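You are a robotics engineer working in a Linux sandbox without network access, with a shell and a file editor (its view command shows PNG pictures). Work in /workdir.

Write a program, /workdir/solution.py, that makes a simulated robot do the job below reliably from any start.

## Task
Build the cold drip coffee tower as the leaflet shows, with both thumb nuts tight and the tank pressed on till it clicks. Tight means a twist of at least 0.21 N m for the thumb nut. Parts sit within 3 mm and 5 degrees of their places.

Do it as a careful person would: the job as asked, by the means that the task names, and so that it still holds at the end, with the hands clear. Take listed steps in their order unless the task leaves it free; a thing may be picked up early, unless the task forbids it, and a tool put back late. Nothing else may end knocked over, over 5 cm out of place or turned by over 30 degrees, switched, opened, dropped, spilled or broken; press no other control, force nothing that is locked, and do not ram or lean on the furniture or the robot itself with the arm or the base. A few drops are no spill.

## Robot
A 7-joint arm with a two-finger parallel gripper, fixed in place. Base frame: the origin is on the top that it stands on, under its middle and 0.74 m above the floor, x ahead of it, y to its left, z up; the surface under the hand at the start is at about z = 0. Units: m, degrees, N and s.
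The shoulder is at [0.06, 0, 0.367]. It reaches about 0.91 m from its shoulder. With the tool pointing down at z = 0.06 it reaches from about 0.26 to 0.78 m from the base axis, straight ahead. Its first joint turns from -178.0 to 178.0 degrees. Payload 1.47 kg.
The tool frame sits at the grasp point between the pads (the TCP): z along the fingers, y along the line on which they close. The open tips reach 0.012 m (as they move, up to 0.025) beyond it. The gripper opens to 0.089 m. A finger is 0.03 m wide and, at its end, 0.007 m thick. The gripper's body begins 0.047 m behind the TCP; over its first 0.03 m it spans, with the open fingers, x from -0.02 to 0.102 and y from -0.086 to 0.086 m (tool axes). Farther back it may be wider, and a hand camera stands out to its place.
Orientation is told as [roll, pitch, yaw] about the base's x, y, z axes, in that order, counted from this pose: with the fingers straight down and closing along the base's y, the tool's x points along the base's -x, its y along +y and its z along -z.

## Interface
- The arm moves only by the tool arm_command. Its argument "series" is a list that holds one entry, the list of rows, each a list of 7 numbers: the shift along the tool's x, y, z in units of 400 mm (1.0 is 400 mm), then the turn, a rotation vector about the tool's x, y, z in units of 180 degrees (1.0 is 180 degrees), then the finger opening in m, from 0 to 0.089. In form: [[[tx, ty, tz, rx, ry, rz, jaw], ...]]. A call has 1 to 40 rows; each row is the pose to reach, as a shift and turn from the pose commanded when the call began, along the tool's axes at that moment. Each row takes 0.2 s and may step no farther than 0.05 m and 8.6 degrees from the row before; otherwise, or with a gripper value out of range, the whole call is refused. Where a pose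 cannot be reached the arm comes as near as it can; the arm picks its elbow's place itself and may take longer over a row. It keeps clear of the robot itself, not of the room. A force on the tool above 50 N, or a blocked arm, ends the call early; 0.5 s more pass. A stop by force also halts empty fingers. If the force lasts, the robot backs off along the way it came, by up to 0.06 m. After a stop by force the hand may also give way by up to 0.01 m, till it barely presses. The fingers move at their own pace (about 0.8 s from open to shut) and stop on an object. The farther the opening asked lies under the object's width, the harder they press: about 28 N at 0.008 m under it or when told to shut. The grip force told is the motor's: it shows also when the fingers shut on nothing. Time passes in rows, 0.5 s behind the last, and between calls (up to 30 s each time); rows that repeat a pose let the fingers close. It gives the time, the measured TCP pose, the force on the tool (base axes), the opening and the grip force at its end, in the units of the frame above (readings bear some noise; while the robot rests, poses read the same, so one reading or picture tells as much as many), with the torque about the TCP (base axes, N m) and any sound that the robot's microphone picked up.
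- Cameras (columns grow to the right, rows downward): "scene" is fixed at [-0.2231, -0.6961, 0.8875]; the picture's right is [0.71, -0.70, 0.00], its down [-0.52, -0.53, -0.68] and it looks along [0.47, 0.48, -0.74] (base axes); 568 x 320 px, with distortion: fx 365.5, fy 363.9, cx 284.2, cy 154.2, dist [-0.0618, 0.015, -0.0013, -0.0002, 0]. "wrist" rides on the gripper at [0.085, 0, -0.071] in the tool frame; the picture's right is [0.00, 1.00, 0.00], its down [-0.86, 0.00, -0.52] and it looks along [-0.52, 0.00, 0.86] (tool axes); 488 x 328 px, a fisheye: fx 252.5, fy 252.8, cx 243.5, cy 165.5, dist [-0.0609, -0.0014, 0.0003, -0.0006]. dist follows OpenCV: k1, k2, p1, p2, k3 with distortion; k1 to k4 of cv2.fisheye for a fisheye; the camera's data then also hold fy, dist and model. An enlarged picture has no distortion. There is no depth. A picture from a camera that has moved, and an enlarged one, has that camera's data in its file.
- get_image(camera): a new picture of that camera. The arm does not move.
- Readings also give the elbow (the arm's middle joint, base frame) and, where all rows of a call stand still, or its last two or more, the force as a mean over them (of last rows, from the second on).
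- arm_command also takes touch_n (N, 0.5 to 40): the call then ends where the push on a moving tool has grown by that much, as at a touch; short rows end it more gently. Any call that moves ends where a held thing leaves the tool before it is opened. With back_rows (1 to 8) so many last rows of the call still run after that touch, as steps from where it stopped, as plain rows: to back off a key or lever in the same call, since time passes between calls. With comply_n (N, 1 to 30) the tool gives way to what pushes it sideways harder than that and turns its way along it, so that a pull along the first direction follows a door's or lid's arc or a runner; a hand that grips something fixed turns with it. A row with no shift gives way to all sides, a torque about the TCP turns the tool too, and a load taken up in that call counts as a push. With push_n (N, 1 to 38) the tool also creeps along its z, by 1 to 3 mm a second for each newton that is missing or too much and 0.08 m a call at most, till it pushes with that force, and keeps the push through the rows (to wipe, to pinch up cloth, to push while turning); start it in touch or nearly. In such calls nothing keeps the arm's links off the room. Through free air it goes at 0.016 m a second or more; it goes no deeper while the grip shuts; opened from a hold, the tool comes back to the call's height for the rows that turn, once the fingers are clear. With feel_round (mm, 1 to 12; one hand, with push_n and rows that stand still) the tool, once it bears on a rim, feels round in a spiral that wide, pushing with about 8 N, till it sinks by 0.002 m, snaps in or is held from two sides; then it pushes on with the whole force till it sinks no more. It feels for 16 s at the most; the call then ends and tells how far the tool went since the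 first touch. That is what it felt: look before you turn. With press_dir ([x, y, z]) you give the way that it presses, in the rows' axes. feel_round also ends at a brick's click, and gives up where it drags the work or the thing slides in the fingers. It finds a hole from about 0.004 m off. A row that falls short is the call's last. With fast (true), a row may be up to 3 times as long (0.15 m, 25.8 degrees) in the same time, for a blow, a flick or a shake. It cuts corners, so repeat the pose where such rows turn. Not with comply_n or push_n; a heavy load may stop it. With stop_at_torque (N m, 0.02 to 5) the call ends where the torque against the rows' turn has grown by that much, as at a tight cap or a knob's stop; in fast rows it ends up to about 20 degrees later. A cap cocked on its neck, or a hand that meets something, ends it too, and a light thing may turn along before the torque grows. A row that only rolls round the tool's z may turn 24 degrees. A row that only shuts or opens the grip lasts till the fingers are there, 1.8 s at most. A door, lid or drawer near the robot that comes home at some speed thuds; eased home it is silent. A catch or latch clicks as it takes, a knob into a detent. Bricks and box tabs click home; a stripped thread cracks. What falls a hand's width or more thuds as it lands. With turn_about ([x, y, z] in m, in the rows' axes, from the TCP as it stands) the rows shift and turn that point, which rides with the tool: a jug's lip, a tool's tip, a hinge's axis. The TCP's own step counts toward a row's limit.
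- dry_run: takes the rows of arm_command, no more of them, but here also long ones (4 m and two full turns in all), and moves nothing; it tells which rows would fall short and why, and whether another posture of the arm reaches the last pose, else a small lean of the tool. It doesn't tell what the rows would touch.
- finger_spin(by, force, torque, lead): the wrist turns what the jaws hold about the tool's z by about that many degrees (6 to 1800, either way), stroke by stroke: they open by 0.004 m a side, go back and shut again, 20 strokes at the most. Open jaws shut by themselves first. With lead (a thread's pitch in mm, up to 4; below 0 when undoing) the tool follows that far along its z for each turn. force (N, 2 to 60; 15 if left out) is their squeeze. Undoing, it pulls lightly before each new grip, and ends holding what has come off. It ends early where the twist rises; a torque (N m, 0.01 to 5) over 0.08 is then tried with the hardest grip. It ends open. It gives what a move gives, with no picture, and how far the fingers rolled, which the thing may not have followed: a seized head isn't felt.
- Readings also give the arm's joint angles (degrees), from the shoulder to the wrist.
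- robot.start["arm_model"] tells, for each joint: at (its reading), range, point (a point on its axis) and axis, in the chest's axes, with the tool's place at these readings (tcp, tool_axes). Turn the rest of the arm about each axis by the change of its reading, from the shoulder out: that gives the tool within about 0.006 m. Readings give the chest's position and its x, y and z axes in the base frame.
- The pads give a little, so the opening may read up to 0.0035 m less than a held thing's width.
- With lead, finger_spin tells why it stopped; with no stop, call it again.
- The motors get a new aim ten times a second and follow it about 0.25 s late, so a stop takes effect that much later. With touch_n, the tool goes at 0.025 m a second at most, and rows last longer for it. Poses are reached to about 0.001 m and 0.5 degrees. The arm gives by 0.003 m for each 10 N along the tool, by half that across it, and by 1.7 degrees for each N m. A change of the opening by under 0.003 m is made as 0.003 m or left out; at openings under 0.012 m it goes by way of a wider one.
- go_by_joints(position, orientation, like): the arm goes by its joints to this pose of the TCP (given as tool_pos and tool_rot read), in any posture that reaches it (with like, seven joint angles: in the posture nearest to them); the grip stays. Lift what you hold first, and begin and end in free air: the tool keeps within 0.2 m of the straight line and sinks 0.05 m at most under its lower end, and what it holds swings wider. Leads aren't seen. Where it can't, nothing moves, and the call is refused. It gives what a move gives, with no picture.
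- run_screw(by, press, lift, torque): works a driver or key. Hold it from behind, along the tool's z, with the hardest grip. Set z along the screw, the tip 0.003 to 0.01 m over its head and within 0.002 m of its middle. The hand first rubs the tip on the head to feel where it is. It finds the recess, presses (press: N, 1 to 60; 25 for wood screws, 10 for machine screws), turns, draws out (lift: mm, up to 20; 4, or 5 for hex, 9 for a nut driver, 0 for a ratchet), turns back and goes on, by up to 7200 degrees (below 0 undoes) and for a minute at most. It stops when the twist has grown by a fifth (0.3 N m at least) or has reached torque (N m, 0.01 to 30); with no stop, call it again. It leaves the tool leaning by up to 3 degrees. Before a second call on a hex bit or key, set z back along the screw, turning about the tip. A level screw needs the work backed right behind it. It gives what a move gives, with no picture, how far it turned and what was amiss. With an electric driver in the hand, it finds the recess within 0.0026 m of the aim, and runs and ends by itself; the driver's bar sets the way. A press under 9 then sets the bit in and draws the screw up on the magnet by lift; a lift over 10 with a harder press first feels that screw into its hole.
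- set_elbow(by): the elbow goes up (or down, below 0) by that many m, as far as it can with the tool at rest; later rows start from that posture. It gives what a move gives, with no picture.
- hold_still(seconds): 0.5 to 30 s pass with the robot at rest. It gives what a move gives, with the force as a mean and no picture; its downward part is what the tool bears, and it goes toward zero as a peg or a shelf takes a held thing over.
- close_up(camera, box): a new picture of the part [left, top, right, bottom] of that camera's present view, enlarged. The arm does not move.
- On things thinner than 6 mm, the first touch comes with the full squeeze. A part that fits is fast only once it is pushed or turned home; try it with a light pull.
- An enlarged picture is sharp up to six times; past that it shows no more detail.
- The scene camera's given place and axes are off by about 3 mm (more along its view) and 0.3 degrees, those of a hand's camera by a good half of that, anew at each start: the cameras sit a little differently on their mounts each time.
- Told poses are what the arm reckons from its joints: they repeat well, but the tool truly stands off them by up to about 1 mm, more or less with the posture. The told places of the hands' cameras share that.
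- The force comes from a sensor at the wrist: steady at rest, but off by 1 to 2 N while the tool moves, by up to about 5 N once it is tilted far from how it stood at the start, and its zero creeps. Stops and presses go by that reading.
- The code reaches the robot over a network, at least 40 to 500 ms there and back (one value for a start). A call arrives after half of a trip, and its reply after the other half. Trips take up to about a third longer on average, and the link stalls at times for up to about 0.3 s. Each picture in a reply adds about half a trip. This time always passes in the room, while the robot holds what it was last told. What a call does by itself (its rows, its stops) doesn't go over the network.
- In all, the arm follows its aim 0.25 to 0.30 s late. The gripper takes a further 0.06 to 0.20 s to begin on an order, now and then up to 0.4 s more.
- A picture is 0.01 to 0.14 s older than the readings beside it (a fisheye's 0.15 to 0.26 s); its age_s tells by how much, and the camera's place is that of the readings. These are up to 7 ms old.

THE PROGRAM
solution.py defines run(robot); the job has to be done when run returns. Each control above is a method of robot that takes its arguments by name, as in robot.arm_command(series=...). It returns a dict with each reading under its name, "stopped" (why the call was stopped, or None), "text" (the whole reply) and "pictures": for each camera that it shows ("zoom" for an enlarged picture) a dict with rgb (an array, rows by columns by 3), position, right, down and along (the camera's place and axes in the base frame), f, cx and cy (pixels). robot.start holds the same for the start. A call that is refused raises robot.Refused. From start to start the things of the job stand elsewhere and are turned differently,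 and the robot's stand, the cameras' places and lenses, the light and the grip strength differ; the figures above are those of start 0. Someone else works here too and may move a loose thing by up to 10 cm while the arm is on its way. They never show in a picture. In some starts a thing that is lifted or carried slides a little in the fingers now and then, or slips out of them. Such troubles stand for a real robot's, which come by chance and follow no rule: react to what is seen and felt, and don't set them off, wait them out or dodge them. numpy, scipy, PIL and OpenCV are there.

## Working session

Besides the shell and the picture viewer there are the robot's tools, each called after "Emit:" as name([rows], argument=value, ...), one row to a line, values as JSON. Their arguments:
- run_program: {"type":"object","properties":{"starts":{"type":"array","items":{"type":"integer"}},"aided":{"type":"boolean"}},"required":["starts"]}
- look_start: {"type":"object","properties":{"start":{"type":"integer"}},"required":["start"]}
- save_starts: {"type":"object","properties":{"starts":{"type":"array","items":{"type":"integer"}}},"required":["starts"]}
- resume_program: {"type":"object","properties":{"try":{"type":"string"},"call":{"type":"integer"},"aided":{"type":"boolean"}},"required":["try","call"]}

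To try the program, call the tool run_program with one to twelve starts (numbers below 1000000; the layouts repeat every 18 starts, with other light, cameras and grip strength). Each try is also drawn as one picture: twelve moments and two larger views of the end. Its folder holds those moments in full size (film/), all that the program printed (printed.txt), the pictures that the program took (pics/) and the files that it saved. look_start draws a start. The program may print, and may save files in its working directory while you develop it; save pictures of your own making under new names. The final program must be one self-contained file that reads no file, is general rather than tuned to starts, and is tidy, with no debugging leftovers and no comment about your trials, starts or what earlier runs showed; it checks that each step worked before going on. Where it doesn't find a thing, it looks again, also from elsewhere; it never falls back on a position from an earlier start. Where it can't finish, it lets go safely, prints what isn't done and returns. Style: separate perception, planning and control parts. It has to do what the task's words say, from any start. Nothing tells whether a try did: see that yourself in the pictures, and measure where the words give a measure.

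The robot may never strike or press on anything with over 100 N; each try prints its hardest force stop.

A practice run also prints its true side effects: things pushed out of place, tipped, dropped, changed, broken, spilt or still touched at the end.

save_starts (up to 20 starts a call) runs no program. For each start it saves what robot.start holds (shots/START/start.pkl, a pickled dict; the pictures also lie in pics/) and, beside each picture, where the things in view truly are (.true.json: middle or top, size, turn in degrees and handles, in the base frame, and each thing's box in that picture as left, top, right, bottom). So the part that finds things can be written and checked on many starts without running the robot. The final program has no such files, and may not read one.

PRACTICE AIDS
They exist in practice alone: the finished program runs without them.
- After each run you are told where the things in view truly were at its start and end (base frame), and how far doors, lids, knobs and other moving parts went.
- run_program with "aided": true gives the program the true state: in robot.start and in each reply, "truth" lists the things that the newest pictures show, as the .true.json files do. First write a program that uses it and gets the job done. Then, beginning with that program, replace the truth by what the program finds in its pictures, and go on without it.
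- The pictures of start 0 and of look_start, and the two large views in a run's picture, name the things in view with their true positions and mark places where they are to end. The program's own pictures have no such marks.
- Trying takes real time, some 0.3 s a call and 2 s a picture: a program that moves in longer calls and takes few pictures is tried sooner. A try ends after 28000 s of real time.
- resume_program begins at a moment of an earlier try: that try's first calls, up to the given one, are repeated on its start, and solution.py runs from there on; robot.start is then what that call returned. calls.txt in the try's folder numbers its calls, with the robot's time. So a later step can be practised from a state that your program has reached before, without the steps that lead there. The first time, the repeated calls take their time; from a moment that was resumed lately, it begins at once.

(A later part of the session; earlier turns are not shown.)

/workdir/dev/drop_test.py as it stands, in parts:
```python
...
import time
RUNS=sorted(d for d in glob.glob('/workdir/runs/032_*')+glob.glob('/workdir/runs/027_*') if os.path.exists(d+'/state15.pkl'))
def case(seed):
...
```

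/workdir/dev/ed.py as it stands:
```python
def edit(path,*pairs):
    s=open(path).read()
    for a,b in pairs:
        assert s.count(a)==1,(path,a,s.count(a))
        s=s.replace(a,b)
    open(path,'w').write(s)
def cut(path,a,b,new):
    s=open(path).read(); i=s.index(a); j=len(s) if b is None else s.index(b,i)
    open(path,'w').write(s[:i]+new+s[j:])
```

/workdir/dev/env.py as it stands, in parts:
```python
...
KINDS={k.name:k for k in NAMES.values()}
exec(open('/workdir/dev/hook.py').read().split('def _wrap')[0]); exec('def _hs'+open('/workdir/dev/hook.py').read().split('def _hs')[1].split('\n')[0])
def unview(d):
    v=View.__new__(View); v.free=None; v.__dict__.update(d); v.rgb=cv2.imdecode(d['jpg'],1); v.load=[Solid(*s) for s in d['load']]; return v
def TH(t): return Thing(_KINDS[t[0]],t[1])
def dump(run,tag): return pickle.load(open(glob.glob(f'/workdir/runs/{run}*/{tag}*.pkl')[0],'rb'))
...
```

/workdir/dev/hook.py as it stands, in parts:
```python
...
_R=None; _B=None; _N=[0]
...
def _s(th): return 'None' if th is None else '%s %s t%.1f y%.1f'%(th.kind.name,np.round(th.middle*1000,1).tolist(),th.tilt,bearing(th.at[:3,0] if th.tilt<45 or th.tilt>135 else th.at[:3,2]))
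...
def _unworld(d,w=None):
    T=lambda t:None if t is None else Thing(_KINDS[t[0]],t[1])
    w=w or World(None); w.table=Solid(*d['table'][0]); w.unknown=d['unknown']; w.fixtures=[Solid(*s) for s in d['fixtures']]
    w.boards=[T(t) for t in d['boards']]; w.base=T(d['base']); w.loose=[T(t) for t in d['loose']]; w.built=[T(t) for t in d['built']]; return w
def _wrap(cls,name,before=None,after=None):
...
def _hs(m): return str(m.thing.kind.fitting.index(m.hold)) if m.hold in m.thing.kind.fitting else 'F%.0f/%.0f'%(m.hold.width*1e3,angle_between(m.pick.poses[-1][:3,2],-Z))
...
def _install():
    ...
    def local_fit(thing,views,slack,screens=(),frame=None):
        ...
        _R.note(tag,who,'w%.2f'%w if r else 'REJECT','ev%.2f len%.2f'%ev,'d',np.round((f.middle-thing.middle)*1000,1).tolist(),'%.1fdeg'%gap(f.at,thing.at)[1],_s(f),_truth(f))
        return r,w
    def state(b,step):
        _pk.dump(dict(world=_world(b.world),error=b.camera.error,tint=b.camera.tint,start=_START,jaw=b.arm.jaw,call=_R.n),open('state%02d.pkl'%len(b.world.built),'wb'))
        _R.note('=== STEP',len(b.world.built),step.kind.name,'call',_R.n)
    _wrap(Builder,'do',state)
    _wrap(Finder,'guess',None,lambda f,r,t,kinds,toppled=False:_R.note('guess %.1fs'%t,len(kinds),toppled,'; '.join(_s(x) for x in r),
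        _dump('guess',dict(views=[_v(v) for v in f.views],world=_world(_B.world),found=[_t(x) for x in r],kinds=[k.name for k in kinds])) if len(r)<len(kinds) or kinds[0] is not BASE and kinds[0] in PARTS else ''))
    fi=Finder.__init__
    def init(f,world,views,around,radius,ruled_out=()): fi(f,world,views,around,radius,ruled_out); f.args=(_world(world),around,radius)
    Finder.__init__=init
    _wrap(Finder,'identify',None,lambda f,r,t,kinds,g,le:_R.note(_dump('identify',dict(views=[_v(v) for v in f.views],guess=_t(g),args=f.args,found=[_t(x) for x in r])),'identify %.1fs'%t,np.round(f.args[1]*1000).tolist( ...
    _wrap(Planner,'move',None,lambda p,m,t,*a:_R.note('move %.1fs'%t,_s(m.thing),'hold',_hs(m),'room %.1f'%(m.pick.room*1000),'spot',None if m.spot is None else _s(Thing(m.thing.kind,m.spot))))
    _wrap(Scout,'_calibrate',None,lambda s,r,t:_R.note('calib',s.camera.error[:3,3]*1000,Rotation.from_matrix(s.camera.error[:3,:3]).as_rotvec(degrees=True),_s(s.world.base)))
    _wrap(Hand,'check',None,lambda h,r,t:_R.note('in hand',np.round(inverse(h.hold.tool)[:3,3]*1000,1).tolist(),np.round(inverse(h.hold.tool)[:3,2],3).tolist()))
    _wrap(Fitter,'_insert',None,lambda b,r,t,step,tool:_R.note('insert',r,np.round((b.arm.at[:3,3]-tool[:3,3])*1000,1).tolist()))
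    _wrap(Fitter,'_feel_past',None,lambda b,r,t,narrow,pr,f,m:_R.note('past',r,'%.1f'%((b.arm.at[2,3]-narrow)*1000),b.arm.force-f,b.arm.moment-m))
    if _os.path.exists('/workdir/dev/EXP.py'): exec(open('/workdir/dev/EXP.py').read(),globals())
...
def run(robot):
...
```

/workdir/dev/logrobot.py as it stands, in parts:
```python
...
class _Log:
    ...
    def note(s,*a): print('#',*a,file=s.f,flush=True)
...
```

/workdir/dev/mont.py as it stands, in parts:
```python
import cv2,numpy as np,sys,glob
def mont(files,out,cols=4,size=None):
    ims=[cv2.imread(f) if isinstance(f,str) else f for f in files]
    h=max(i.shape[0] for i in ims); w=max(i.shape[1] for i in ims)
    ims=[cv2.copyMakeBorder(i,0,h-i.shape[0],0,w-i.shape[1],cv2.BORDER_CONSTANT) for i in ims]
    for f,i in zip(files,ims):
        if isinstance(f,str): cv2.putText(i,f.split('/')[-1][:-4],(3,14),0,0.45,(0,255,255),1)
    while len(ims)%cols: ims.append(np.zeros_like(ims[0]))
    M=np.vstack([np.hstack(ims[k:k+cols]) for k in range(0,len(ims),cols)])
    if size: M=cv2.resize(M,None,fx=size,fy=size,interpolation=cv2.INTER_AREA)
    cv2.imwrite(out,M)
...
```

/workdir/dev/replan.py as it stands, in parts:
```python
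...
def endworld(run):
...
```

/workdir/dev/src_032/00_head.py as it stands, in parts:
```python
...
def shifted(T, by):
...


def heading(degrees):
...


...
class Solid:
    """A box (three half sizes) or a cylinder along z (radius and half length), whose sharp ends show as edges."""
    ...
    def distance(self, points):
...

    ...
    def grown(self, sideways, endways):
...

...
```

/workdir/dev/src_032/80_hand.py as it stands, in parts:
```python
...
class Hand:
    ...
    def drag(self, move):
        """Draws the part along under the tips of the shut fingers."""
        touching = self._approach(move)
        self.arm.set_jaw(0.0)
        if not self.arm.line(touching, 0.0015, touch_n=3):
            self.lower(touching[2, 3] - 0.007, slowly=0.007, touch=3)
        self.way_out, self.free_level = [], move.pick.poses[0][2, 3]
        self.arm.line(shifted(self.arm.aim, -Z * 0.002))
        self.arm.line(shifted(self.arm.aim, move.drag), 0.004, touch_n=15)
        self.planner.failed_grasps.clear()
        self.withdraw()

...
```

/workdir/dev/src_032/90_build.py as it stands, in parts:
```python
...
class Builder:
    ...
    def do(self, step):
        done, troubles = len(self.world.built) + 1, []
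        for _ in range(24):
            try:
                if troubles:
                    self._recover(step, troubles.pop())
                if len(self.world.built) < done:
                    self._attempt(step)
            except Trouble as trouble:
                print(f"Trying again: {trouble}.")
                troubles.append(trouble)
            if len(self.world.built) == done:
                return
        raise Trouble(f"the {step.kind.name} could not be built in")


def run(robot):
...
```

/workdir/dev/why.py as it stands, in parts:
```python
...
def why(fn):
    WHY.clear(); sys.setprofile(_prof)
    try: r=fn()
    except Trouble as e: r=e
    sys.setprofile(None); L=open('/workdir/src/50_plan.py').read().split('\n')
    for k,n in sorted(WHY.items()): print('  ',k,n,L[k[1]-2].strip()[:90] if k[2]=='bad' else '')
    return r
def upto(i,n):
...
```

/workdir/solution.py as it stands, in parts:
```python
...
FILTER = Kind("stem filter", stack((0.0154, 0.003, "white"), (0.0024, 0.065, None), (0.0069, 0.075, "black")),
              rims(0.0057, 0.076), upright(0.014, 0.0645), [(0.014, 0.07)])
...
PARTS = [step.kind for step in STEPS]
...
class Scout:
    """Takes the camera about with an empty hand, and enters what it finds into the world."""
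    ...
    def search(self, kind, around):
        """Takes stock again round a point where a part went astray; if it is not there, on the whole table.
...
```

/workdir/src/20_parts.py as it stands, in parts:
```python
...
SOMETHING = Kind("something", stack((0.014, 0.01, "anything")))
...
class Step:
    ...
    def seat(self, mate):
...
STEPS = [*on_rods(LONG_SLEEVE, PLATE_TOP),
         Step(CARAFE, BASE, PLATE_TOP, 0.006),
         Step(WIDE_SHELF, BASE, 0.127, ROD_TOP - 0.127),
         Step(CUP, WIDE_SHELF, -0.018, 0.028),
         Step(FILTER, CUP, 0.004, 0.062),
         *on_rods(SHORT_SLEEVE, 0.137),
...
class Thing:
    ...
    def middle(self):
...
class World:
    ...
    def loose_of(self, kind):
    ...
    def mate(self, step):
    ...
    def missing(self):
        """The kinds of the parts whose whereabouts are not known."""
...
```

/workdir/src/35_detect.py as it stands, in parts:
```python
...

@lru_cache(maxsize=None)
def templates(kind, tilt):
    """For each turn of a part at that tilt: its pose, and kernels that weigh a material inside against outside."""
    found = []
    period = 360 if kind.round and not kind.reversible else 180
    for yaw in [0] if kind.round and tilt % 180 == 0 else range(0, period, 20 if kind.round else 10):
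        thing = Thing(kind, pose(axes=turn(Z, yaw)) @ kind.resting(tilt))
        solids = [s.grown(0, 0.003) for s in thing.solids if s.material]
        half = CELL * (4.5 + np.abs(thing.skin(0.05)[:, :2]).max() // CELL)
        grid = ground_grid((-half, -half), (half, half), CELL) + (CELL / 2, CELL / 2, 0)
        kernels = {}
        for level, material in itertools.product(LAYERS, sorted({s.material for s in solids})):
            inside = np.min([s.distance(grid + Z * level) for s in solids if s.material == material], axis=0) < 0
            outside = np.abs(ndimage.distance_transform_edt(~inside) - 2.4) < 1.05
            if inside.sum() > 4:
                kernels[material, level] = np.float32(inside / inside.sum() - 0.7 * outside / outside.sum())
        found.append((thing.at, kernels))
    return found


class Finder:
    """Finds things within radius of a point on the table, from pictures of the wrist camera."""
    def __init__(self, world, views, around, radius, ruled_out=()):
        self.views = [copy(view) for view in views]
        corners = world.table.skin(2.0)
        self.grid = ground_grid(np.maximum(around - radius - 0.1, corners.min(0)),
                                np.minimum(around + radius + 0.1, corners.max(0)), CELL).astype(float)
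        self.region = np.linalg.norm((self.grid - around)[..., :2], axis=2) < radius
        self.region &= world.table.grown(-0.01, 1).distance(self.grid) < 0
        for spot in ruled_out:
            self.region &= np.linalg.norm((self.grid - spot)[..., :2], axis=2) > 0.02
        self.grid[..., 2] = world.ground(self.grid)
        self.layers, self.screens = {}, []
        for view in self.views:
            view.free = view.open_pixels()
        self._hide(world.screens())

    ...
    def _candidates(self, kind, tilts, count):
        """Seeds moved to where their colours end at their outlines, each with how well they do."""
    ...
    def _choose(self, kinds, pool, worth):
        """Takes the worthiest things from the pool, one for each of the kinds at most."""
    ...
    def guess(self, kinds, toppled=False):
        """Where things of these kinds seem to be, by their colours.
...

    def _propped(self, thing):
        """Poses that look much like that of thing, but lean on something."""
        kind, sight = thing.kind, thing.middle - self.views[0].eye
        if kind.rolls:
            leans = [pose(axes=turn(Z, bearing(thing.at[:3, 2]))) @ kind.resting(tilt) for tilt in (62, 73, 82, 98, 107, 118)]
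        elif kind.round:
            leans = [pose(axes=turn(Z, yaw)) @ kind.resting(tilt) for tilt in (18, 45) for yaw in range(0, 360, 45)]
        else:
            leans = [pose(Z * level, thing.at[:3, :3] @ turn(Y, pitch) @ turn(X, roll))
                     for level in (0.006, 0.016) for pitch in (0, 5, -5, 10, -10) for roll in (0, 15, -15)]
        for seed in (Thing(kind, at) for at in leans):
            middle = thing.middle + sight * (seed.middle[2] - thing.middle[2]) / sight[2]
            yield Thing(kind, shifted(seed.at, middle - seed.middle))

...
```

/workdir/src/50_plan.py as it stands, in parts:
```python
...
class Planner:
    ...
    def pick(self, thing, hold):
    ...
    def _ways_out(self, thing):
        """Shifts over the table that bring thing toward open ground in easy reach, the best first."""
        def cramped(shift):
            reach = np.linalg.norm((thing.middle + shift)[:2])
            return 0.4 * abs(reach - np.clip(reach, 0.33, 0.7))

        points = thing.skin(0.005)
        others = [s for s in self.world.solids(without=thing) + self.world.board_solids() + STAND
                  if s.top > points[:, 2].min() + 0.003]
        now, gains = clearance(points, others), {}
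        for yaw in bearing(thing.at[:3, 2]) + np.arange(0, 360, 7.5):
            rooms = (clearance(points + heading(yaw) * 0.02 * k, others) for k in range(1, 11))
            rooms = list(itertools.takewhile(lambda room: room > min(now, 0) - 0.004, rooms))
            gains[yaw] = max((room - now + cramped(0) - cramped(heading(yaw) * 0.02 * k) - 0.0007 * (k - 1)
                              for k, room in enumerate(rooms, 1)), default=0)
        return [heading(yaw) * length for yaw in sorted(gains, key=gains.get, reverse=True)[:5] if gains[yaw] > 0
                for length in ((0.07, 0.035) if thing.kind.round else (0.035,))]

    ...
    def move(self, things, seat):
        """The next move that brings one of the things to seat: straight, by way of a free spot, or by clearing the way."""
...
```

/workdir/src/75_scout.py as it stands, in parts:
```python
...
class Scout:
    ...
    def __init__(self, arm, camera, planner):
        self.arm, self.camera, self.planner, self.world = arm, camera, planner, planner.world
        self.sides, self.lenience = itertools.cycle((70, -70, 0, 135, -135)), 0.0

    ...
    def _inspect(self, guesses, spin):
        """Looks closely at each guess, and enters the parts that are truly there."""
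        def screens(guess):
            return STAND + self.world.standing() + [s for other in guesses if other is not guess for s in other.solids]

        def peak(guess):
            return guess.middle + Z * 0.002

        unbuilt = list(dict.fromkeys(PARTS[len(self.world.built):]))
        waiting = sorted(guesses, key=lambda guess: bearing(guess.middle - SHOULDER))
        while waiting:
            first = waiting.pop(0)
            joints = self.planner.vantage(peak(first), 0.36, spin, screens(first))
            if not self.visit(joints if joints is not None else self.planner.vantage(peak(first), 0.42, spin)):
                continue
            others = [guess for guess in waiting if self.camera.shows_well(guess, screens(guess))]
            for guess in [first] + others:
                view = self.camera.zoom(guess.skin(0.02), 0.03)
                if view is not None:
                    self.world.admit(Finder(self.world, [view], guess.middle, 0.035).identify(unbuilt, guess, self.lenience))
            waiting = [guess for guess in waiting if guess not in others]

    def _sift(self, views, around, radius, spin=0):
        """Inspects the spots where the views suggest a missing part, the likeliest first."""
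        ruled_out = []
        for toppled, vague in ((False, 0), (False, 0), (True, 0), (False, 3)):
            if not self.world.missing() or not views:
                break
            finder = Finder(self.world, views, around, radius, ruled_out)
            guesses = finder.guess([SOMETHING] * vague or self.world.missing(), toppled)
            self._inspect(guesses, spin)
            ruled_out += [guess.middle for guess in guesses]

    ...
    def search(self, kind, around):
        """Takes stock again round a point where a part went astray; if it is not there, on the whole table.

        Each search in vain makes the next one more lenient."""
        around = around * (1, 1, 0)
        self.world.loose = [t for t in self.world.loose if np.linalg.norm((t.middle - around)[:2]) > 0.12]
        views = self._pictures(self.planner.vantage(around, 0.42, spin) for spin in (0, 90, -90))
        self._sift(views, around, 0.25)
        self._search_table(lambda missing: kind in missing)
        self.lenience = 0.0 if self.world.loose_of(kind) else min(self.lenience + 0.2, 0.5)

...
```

View /workdir/dev/v.png

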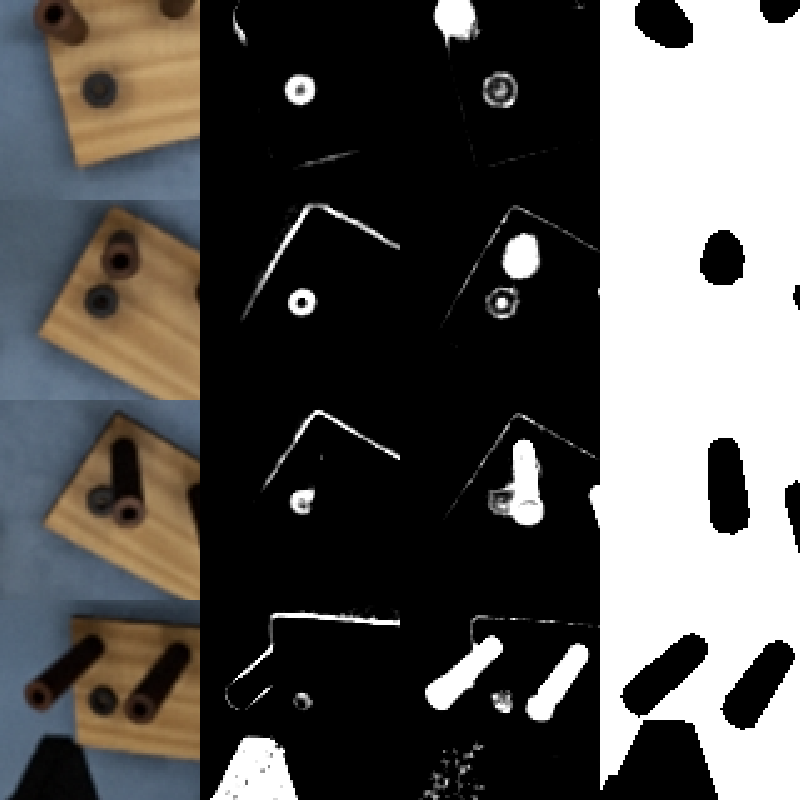

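```bash
cd /workdir; export OMP_NUM_THREADS=1 OPENBLAS_NUM_THREADS=1; sed -n 1,25p src/00_head.py; python3 - <<'E'
import sys; sys.path.insert(0,'dev')
from ed import edit
edit('src/35_detect.py',('''    for yaw in [0] if kind.round and tilt % 180 == 0 else range(0, period, 20 if kind.round else 10):
''','''    stout = kind.round and min(s.half[0] for s in kind.solids) > 0.004
    for yaw in [0] if kind.round and tilt % 180 == 0 else range(0, period, 20 if stout else 10):
'''),
('''    def _propped(self, thing):
''','''    def long_shots(self, kinds):
        """Where outlines alone suggest things of these kinds, however they lie. Small parts may show no better."""
        pool = [entry for kind in dict.fromkeys(kinds) for entry in self._candidates(kind, kind.stances, 12)]
        return self._choose(2 * kinds, pool, lambda _, score: score - 0.25)

    def oddments(self, kinds):
        """Where anything at all lies on the bare table, in case it is a thing of these kinds."""
        self.region &= ndimage.binary_erosion(self.grid[..., 2] == 0, iterations=4)
        return self.guess([SOMETHING] * (2 + len(kinds)))

    def _propped(self, thing):
'''))
edit('src/75_scout.py',('''        for toppled, vague in ((False, 0), (False, 0), (True, 0), (False, 3)):
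''','''        for suggest in (Finder.guess, Finder.guess, partial(Finder.guess, toppled=True), Finder.long_shots, Finder.oddments):
'''),
('''            finder = Finder(self.world, views, around, radius, ruled_out)
            guesses = finder.guess([SOMETHING] * vague or self.world.missing(), toppled)
''','''            guesses = suggest(Finder(self.world, views, around, radius, ruled_out), self.world.missing())
'''))
edit('src/00_head.py',('lru_cache\n','lru_cache, partial\n'))
edit('src/50_plan.py',('cramped(heading(yaw) * 0.02 * k)','cramped(heading(yaw) * 0.02 * min(k, 2))'))
edit('src/80_hand.py',('move.drag), 0.004, touch_n=15)','move.drag), 0.002, touch_n=12)'))
edit('dev/hook.py',("    fi=Finder.__init__\n","    _wrap(Finder,'long_shots',None,lambda f,r,t,kinds:_R.note('long shots %.1fs'%t,'; '.join(_s(x) for x in r)))\n    fi=Finder.__init__\n"))
E
cat > /tmp/a.py <<'E'
exec(open('/workdir/dev/env.py').read())
import re,time
from multiprocessing import Pool
log=open('runs/033_start174/log.txt').read()
jobs=[('032_start162','d018'),('027_start144',re.findall(r'# guess \S+ 1 False collar.* (d\d+)\n',open('runs/027_start144/log.txt').read())[0])]+[('033_start174',m[2]) for m in list(re.finditer(r'# guess \S+ 1 True (.*) (d\d+)\n',log))[:30]]
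def one(j):
    d=dump(j[0],j[1]+'_'); w=_unworld(d['world']); vs=[unview(v) for v in d['views']]
    F=lambda:Finder(w,vs,*((w.table.at[:3,3],1.0) if len(vs)>3 else (np.array([.2,-.3,0]),.25))); t=time.time()
    P=lambda r:[(np.round(x.middle[:2]*1000).astype(int).tolist(),round(x.tilt)) for x in r]
    print(j,len(vs),'top',P(F().guess(w.missing(),True)),'long',P(F().long_shots(w.missing())),'odd',P(F().oddments(w.missing())),'%.0fs'%(time.time()-t),flush=True)
with Pool(2) as p: p.map(one,jobs,1)
E
timeout 300 python3 /tmp/a.py; python3 dev/replan.py 032_start163 | tail -1
```

```text
"""Builds the cold drip coffee tower with a 7-joint arm and a wrist camera.

The file has five parts: geometry, the parts' models, perception, planning and control.
The job itself, in the leaflet's order, stands at the end. Units are m, N and degrees.
"""
from contextlib import suppress
from copy import copy
from dataclasses import dataclass, field, replace
from functools import cached_property, lru_cache
import heapq
import itertools

import cv2
import numpy as np
from scipy import ndimage
from scipy.optimize import least_squares
from scipy.spatial import ConvexHull
from scipy.spatial.transform import Rotation


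class Trouble(Exception):
    """A step did not work out; the message says how."""


# ======================================================================================
('032_start162', 'd018') 10 top [([131, 21], 0)] long [([393, 208], 0), ([691, 410], 90)] odd [([86, 138], 0)] 3s
('027_start144', 'd017') 10 top [([684, -790], 90)] long [([557, -790], 90), ([594, -791], 90)] odd [([499, -801], 0), ([-38, -797], 0)] 3s
('033_start174', 'd003') 3 top [([229, -286], 97)] long [([229, -286], 97), ([246, -262], 0)] odd [([248, -275], 0)] 4s
('033_start174', 'd010') 10 top [([230, -284], 97)] long [([230, -284], 97)] odd [([-106, -118], 0), ([-107, -261], 0), ([-106, -415], 0)] 7s
('033_start174', 'd024') 3 top [([229, -286], 97)] long [([229, -286], 97)] odd [([248, -274], 0)] 3s
('033_start174', 'd017') 10 top [] long [([229, -285], 97)] odd [([-109, 255], 0), ([-107, 230], 0)] 7s
('033_start174', 'd031') 10 top [] long [] odd [([-107, 255], 0), ([-108, 309], 0), ([-109, 381], 0)] 6s
('033_start174', 'd037') 10 top [([-65, 415], 97)] long [([230, -284], 97)] odd [([-107, -292], 0), ([-107, -555], 0), ([-106, -598], 0)] 7s
('033_start174', 'd044') 3 top [([229, -286], 97)] long [([229, -286], 97)] odd [([249, -274], 0)] 3s
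('033_start174', 'd051') 10 top [([229, -284], 97)] long [([229, -284], 97)] odd [([-109, 291], 0)] 7s
('033_start174', 'd057') 10 top [([230, -284], 97)] long [([230, -284], 97)] odd [([-106, -118], 0), ([-106, -405], 0), ([-107, -261], 0)] 7s
('033_start174', 'd064') 3 top [([229, -286], 97)] long [([229, -286], 97)] odd [([249, -272], 0)] 3s
('033_start174', 'd071') 10 top [] long [([228, -285], 97)] odd [([-107, 230], 0)] 7s
('033_start174', 'd077') 10 top [] long [] odd [([-107, 301], 0), ([-108, 338], 0), ([-108, 366], 0)] 7s
('033_start174', 'd084') 3 top [([229, -286], 97)] long [([229, -286], 97), ([246, -262], 0)] odd [([250, -273], 0)] 3s
('033_start174', 'd090') 3 top [([183, -276], 97)] long [([183, -276], 97)] odd [] 4s
('033_start174', 'd097') 10 top [([-66, 414], 97)] long [([183, -276], 97)] odd [([-107, -556], 0), ([-106, -595], 0)] 7s
('033_start174', 'd104') 10 top [] long [([182, -278], 97)] odd [([-109, 290], 0)] 7s
('033_start174', 'd110') 3 top [([183, -277], 97)] long [([183, -277], 97)] odd [] 3s
('033_start174', 'd117') 10 top [] long [([183, -276], 97)] odd [([-106, -120], 0), ([-107, -262], 0), ([-106, -405], 0)] 7s
('033_start174', 'd124') 10 top [] long [] odd [([-108, 234], 0)] 7s
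('033_start174', 'd131') 3 top [([183, -277], 97)] long [([183, -277], 97)] odd [] 4s
('033_start174', 'd148') 3 top [([119, -302], 97)] long [([119, -302], 97)] odd [] 4s
('033_start174', 'd154') 10 top [] long [([119, -302], 97)] odd [([-109, 378], 0), ([-108, 341], 0), ([-108, 305], 0)] 7s
('033_start174', 'd161') 10 top [([-66, 415], 97)] long [] odd [([-106, -553], 0), ([-106, -601], 0)] 7s
('033_start174', 'd168') 3 top [] long [([119, -302], 97)] odd [] 4s
('033_start174', 'd174') 10 top [] long [([118, -300], 97)] odd [([-111, 325], 0), ([-109, 292], 0)] 7s
('033_start174', 'd180') 10 top [([-97, 375], 97)] long [([118, -302], 97)] odd [([-108, -261], 0), ([-107, 207], 0), ([-107, -294], 0)] 6s
('033_start174', 'd187') 3 top [] long [([118, -302], 97)] odd [] 3s
('033_start174', 'd193') 10 top [] long [([119, -302], 97)] odd [([-108, 235], 0)] 7s
('033_start174', 'd199') 10 top [([119, -302], 97)] long [([119, -302], 97)] odd [([-108, 308], 0), ([-108, 347], 0), ([-108, 371], 0)] 7s
('033_start174', 'd206') 3 top [] long [([118, -302], 97)] odd [] 3s
('small-hole shelf [234.2, -12.1, 25.0] t0.0 y72.1', 'F0/0', 0.06, None)
```

```bash
cd /workdir; export OMP_NUM_THREADS=1 OPENBLAS_NUM_THREADS=1; python3 - <<'E'
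import sys; sys.path.insert(0,'dev')
from ed import edit
edit('src/35_detect.py',('''        self.region &= world.table.grown(-0.01, 1).distance(self.grid) < 0
''','''        self.region &= world.table.grown(-0.01, 1).distance(self.grid) < 0
        self.inland = world.table.grown(-0.04, 1).distance(self.grid) < 0
'''),
('''        pool = [entry for kind in dict.fromkeys(kinds) for entry in self._candidates(kind, kind.stances, 12)]
''','''        self.region &= self.inland
        pool = [entry for kind in dict.fromkeys(kinds) for entry in self._candidates(kind, kind.stances, 12)]
'''),
('''        self.region &= ndimage.binary_erosion(self.grid[..., 2] == 0, iterations=4)
''','''        self.region &= self.inland & ndimage.binary_erosion(self.grid[..., 2] == 0, iterations=4)
'''))
E
sed -i 's/list(re.finditer(r.# guess \\S+ 1 True (.\*) (d\\d+)\\n.,log))\[:30\]/&[4:30:4]/' /tmp/a.py; timeout 300 python3 /tmp/a.py
cat > /tmp/c.py <<'E'
exec(open('/workdir/dev/replan.py').read().split("if __name__=='__main__':\n  for")[0])
w,p=endworld('032_start163'); step=STEPS[len(w.built)]
for k in range(4):
    m=p.move(w.loose_of(step.kind),step.seat(w.mate(step)))
    print(_s(m.thing),_hs(m),m.pick.room,m.pick.joints,m.drag)
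    if m.drag is None: break
    m.thing.at=shifted(m.thing.at,0.9*m.drag)
E
python3 /tmp/c.py; sed -n 1,140p runs/027_start144/log.txt | grep "^# guess\|identify" | cut -c1-200 | tail -9
```

```text
('027_start144', 'd017') 10 top [([684, -790], 90)] long [([393, 212], 90), ([136, 42], 0)] odd [] 3s
('032_start162', 'd018') 10 top [([131, 21], 0)] long [([393, 208], 0), ([291, 50], 90)] odd [([86, 138], 0)] 4s
('033_start174', 'd031') 10 top [] long [([229, -285], 97)] odd [([252, -268], 0)] 7s
('033_start174', 'd057') 10 top [([230, -284], 97)] long [([230, -284], 97)] odd [([249, -271], 0)] 7s
('033_start174', 'd084') 3 top [([229, -286], 97)] long [([229, -286], 97), ([246, -262], 0)] odd [([250, -273], 0)] 4s
('033_start174', 'd110') 3 top [([183, -277], 97)] long [([183, -277], 97)] odd [] 4s
('033_start174', 'd148') 3 top [([119, -302], 97)] long [([119, -302], 97)] odd [] 4s
('033_start174', 'd174') 10 top [] long [([118, -300], 97)] odd [] 7s
('033_start174', 'd199') 10 top [([119, -302], 97)] long [([119, -302], 97)] odd [] 7s
small-hole shelf [234.2, -12.1, 25.0] t0.0 y72.1 F0/0 0.06 [  59.1561  -69.0693  -59.1234  177.0049  -58.1935   70.6325 -113.3677] [ 0.0344 -0.0062  0.    ]
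small-hole shelf [265.2, -17.7, 25.0] t0.0 y72.1 0 0.06 [ 43.5565 -47.9375 -62.2161 170.7093 -55.6075  52.7529 -38.8735] None
# d016 identify 2.3s [223.0, 237.0, 37.0] short sleeve [225.9, 234.6, 36.6] t0.0 y-0.0 ev0.00
# guess 0.5s 1 False collar [135.7, 42.0, 4.0] t0.0 y0.0 d017
# d018 identify 1.2s [136.0, 42.0, 4.0] 
# guess 1.1s 1 True collar [129.5, -34.1, 4.0] t0.0 y0.0 d019
# d020 identify 1.2s [129.0, -34.0, 4.0] 
# guess 0.8s 3 False something [293.8, 119.2, 25.0] t0.0 y0.0; something [358.9, 227.4, 14.9] t0.0 y-0.0; something [448.1, -1.1, 14.9] t0.0 y-0.0 
# d021 identify 1.4s [448.0, -1.0, 15.0] 
# d022 identify 1.7s [294.0, 119.0, 25.0] 
# d023 identify 1.7s [359.0, 227.0, 15.0] collar [390.6, 209.5, 13.6] t0.0 y0.0 ev0.00
```

```bash
cd /workdir; export OMP_NUM_THREADS=1 OPENBLAS_NUM_THREADS=1; cat > /tmp/a.py <<'E'
exec(open('/workdir/dev/env.py').read())
import re
from multiprocessing import Pool
def one(run):
    out=[]
    for m in re.finditer(r'# (d\d+) (_\w+|tipped|sits_right) (w\S+|REJECT) ev(\S+) .*deg stem filter (\[.*?\])(.*)\n',open(f'runs/{run}/log.txt').read()):
        d=dump(run,m[1]+'_'); th=TH(d['thing'])
        r,w=local_fit(th,[unview(v) for v in d['views']],d['slack'],[Solid(*s) for s in d['screens']],d['frame'])
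        dd=np.linalg.norm(r.middle-TH(d['fit']).middle)*1000 if r else -1
        out.append('%s %s>%.2f%s'%(m[2].strip('_')[:8].replace('fit_',''),m[3][1:],w,'(%.1f)'%dd if abs(dd)>0.7 else ''))
    print(run[-8:],' '.join(out),flush=True)
with Pool(2) as p: p.map(one,['033_start174','021_start102']+[os.path.basename(r) for r in sorted(glob.glob('runs/032_*'))],1)
E
timeout 300 python3 /tmp/a.py
```

```text
start102 sight 1.38>1.35 sight 1.37>1.28 gripped 1.32>1.13 sight 1.40>1.38 sight 1.39>1.29 gripped 1.31>1.13 sits_rig 1.36>1.30(0.8) sits_rig 1.36>1.31(1.5)
start174 sight 1.11>1.14(1.2) sight 1.10>1.14(1.1) sight 1.00>1.04 sight 0.93>0.96 gripped EJECT>0.00(-1.0) tipped 0.77>0.80 tipped 0.77>0.82(3.1) held 0.89>0.90 tipped 0.94>0.96(1.2) tipped 1.02>0.96(15.0) held 0.93>0.96 held 0.90>0.93 tipped 0.98>1.01(16.4) tipped 1.01>0.99(17.6) held 0.95>0.99
start162 sight 1.44>1.41 sight 1.40>1.32 gripped 1.30>1.17 tipped 1.34>1.20 tipped 1.34>1.20 held 1.25>1.12 tipped 1.37>1.23 tipped 1.36>1.22 held 1.35>1.21 held 1.30>1.24 tipped 1.29>1.23 tipped 1.30>1.28 held 1.28>1.22 sits_rig 1.20>1.20 sits_rig 1.20>1.20
start163 sight 1.43>1.41 sight 1.38>1.31 gripped 1.32>1.19 tipped 1.33>1.20 tipped 1.29>1.15 held 1.31>1.18 tipped 1.35>1.22 tipped 1.30>1.16 held 1.34>1.20 held 0.95>0.90 tipped 1.29>1.22(0.8) tipped 1.28>1.21 held 0.96>0.91 sits_rig 1.20>1.20 sits_rig 1.20>1.20
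start164 sight 1.43>1.41 sight 1.39>1.31 gripped 1.29>1.16 tipped 1.35>1.21 tipped 1.35>1.21 held 1.25>1.11 tipped 1.35>1.21(5.9) tipped 1.35>1.20 held 1.35>1.20 held 1.28>1.23 tipped 1.29>1.24 tipped 1.14>1.11 held 1.28>1.23 sits_rig 1.34>1.34 sits_rig 1.34>1.34
start165 sight 1.42>1.40 sight 1.39>1.32 gripped 1.30>1.17 tipped 1.30>1.18 tipped 1.28>1.14 held 1.27>1.16 tipped 1.29>1.17 tipped 1.21>1.09 held 1.28>1.17 held 1.21>1.16 tipped 1.24>1.18 tipped 1.12>1.07 held 1.23>1.18 sits_rig 1.34>1.34 sits_rig 1.34>1.34
start168 sight 1.38>1.30 sight 1.38>1.27 gripped 1.34>1.18 tipped 1.34>1.19 tipped 1.16>1.03 held 1.33>1.18 tipped 1.32>1.17 tipped 1.12>1.01 held 1.31>1.16 held 1.27>1.21 tipped 1.26>1.20 tipped 1.13>1.08 held 1.26>1.20 sits_rig 1.33>1.33 sits_rig 1.34>1.34
start171 sight 1.42>1.40 sight 1.42>1.34 gripped 1.32>1.18 tipped 1.38>1.23 tipped 1.38>1.23 held 1.25>1.12 tipped 1.36>1.22 tipped 1.35>1.21 held 1.36>1.21 held 1.31>1.26 tipped 1.34>1.29 tipped 1.33>1.28 held 1.32>1.28 sits_rig 1.32>1.32 sits_rig 1.31>1.31
start172 sight 1.42>1.34 sight 1.25>1.15 gripped 1.32>1.18 tipped 1.27>1.14 tipped 1.36>1.21 held 1.30>1.17 tipped 1.32>1.19 tipped 1.18>1.08(2.2) held 1.27>1.14 held 1.26>1.18 tipped 1.22>1.14 tipped 1.23>1.16 held 1.18>1.11 sits_rig 1.21>1.21 sits_rig 1.21>1.21
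start173 sight 1.43>1.41 sight 1.42>1.34 gripped 1.32>1.18 tipped 1.32>1.19 tipped 1.30>1.16 held 1.31>1.18 tipped 1.33>1.20 tipped 1.28>1.14 held 1.32>1.19 held 1.26>1.19 tipped 1.28>1.20 tipped 1.29>1.22 held 1.27>1.20 sits_rig 1.31>1.31 sits_rig 1.31>1.31
start174 sight 1.41>1.39 sight 1.40>1.33 gripped 1.31>1.18 tipped 1.35>1.21 tipped 1.32>1.18
start176 sight 1.42>1.40 sight 1.40>1.32 gripped 1.27>1.13 tipped 1.32>1.18 tipped 1.32>1.17 held 1.28>1.14 tipped 1.34>1.20 tipped 1.32>1.18 held 1.34>1.20 held 1.26>1.22 tipped 1.28>1.23 tipped 1.23>1.18 held 1.26>1.21 sits_rig 1.34>1.34 sits_rig 1.35>1.35
start177 sight 1.36>1.28 sight 1.36>1.25 gripped 1.29>1.15 tipped 1.31>1.16 tipped 1.36>1.21 held 1.27>1.14 tipped 1.33>1.19 tipped 1.16>1.07(3.9) held 1.29>1.16 held 1.22>1.18 tipped 1.24>1.20 tipped 1.23>1.19 held 1.17>1.13 sits_rig 1.30>1.30 sits_rig 1.31>1.31
start179 sight 1.39>1.32 sight 1.37>1.26 gripped 1.33>1.18 tipped 1.34>1.18 tipped 1.33>1.16 held 1.32>1.17 tipped 1.37>1.21 tipped 1.38>1.22 held 1.31>1.16 held 1.31>1.25 tipped 1.32>1.25 tipped 1.10>1.06 held 1.29>1.22 sits_rig 1.29>1.29 sits_rig 1.29>1.29
```

```bash
cd /workdir; export OMP_NUM_THREADS=1 OPENBLAS_NUM_THREADS=1; python3 - <<'E'
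import sys; sys.path.insert(0,'dev')
from ed import edit
edit('src/75_scout.py',('self.sides, self.lenience = itertools.cycle((70, -70, 0, 135, -135)), 0.0','self.sides, self.vain_searches = itertools.cycle((70, -70, 0, 135, -135)), 0'),
('''        unbuilt = list(dict.fromkeys(PARTS[len(self.world.built):]))
''','''        unbuilt, lenience = list(dict.fromkeys(PARTS[len(self.world.built):])), min(0.2 * self.vain_searches, 0.5)
'''),('guess, self.lenience))','guess, lenience))'),
('self.lenience = 0.0 if self.world.loose_of(kind) else min(self.lenience + 0.2, 0.5)','self.vain_searches = 0 if self.world.loose_of(kind) else self.vain_searches + 1'))
edit('src/90_build.py',('''            if len(self.world.built) == done:
                return
''','''            if len(self.world.built) == done:
                return
            if self.scout.vain_searches > 6:
                break
'''))
E
diff -r dev/src_032 src; dev/build.sh final; awk 'length>128' solution.py | wc -l; wc -l solution.py; cp solution.py dev/final_035.py
```

```text
diff -r dev/src_032/00_head.py src/00_head.py
9c9
< from functools import cached_property, lru_cache
---
> from functools import cached_property, lru_cache, partial
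diff -r dev/src_032/20_parts.py src/20_parts.py
163c163
< FILTER = Kind("stem filter", stack((0.0154, 0.003, "white"), (0.0024, 0.065, None), (0.0069, 0.075, "black")),
---
> FILTER = Kind("stem filter", stack((0.0154, 0.003, "white"), (0.0024, 0.065, "white"), (0.0069, 0.075, "black")),
diff -r dev/src_032/35_detect.py src/35_detect.py
43c43,44
<     for yaw in [0] if kind.round and tilt % 180 == 0 else range(0, period, 20 if kind.round else 10):
---
>     stout = kind.round and min(s.half[0] for s in kind.solids) > 0.004
>     for yaw in [0] if kind.round and tilt % 180 == 0 else range(0, period, 20 if stout else 10):
67a69
>         self.inland = world.table.grown(-0.04, 1).distance(self.grid) < 0
153a156,166
>     def long_shots(self, kinds):
>         """Where outlines alone suggest things of these kinds, however they lie. Small parts may show no better."""
>         self.region &= self.inland
>         pool = [entry for kind in dict.fromkeys(kinds) for entry in self._candidates(kind, kind.stances, 12)]
>         return self._choose(2 * kinds, pool, lambda _, score: score - 0.25)
> 
>     def oddments(self, kinds):
>         """Where anything at all lies on the bare table, in case it is a thing of these kinds."""
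>         self.region &= self.inland & ndimage.binary_erosion(self.grid[..., 2] == 0, iterations=4)
>         return self.guess([SOMETHING] * (2 + len(kinds)))
> 
168,169c181,184
<     def identify(self, kinds, guess):
<         """The things of these kinds whose edges the views, being enlarged pictures of the guess, bear out."""
---
>     def identify(self, kinds, guess, lenience):
>         """The things of these kinds whose edges the views, being enlarged pictures of the guess, bear out.
> 
>         Lenience makes up for colours that show poorly."""
178c193,194
<             if min(share, share + 0.5 * colour_share(thing, self.views, self.screens) - 0.35) < convincing(thing.kind):
---
>             pale = max(0, 0.7 - lenience - colour_share(thing, self.views, self.screens))
>             if share - 0.5 * pale < convincing(thing.kind):
diff -r dev/src_032/50_plan.py src/50_plan.py
298c298,302
<         """Shifts over the table that bring thing toward open ground, the best first."""
---
>         """Shifts over the table that bring thing toward open ground in easy reach, the best first."""
>         def cramped(shift):
>             reach = np.linalg.norm((thing.middle + shift)[:2])
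>             return 0.4 * abs(reach - np.clip(reach, 0.33, 0.7))
> 
306c310,311
<             gains[yaw] = max((room - now - 0.0007 * k for k, room in enumerate(rooms)), default=0)
---
>             gains[yaw] = max((room - now + cramped(0) - cramped(heading(yaw) * 0.02 * min(k, 2)) - 0.0007 * (k - 1)
>                               for k, room in enumerate(rooms, 1)), default=0)
308c313
<                 for length in (0.07, 0.035)]
---
>                 for length in ((0.07, 0.035) if thing.kind.round else (0.035,))]
diff -r dev/src_032/75_scout.py src/75_scout.py
12c12
<         self.sides = itertools.cycle((70, -70, 0, 135, -135))
---
>         self.sides, self.vain_searches = itertools.cycle((70, -70, 0, 135, -135)), 0
96c96
<         unbuilt = list(dict.fromkeys(PARTS[len(self.world.built):]))
---
>         unbuilt, lenience = list(dict.fromkeys(PARTS[len(self.world.built):])), min(0.2 * self.vain_searches, 0.5)
107c107
<                     self.world.admit(Finder(self.world, [view], guess.middle, 0.035).identify(unbuilt, guess))
---
>                     self.world.admit(Finder(self.world, [view], guess.middle, 0.035).identify(unbuilt, guess, lenience))
113c113
<         for toppled, vague in ((False, 0), (False, 0), (True, 0), (False, 3)):
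---
>         for suggest in (Finder.guess, Finder.guess, partial(Finder.guess, toppled=True), Finder.long_shots, Finder.oddments):
116,117c116
<             finder = Finder(self.world, views, around, radius, ruled_out)
<             guesses = finder.guess([SOMETHING] * vague or self.world.missing(), toppled)
---
>             guesses = suggest(Finder(self.world, views, around, radius, ruled_out), self.world.missing())
129c128,130
<         """Takes stock again round a point where a part went astray; if it is not there, on the whole table."""
---
>         """Takes stock again round a point where a part went astray; if it is not there, on the whole table.
> 
>         Each search in vain makes the next one more lenient."""
134a136
>         self.vain_searches = 0 if self.world.loose_of(kind) else self.vain_searches + 1
diff -r dev/src_032/80_hand.py src/80_hand.py
111c111
<         self.arm.line(shifted(self.arm.aim, move.drag), 0.004, touch_n=15)
---
>         self.arm.line(shifted(self.arm.aim, move.drag), 0.002, touch_n=12)
diff -r dev/src_032/90_build.py src/90_build.py
94a95,96
>             if self.scout.vain_searches > 6:
>                 break
smoke ok: first call arm_command
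0
2453 solution.py
```

```bash
cd /workdir; export OMP_NUM_THREADS=1 OPENBLAS_NUM_THREADS=1; cat > /tmp/a.py <<'E'
exec(open('/workdir/dev/replan.py').read().split("if __name__=='__main__':\n  for")[0])
from types import SimpleNamespace as NS
d=dump('033_start174','d084_'); w=_unworld(d['world']); vs=[unview(v) for v in d['views']]
z=unview(dump('033_start174','d085_')['views'][0]); _,p=endworld('033_start174'); p.world=w
for zoom in (lambda *a:None, lambda *a:z):
    cam=NS(zoom=zoom,shows_well=lambda *a:False,whole=itertools.cycle(vs).__next__)
    s=Scout(None,cam,p); s.visit=lambda j:j is not None; s._survey=lambda spin:vs
    s.search(FILTER,np.array([.2,-.33,.1])); print(s.vain_searches,[_s(t) for t in w.loose_of(FILTER)],[k.name for k in w.missing()])
E
time python3 /tmp/a.py; cmp solution.py dev/final_035.py && echo same
```

```text
1 [] ['stem filter']
0 ['stem filter [228.0, -285.3, 11.4] t97.0 y57.5'] []
same
real	0m25.288s
user	0m25.052s
sys	0m0.393s
```

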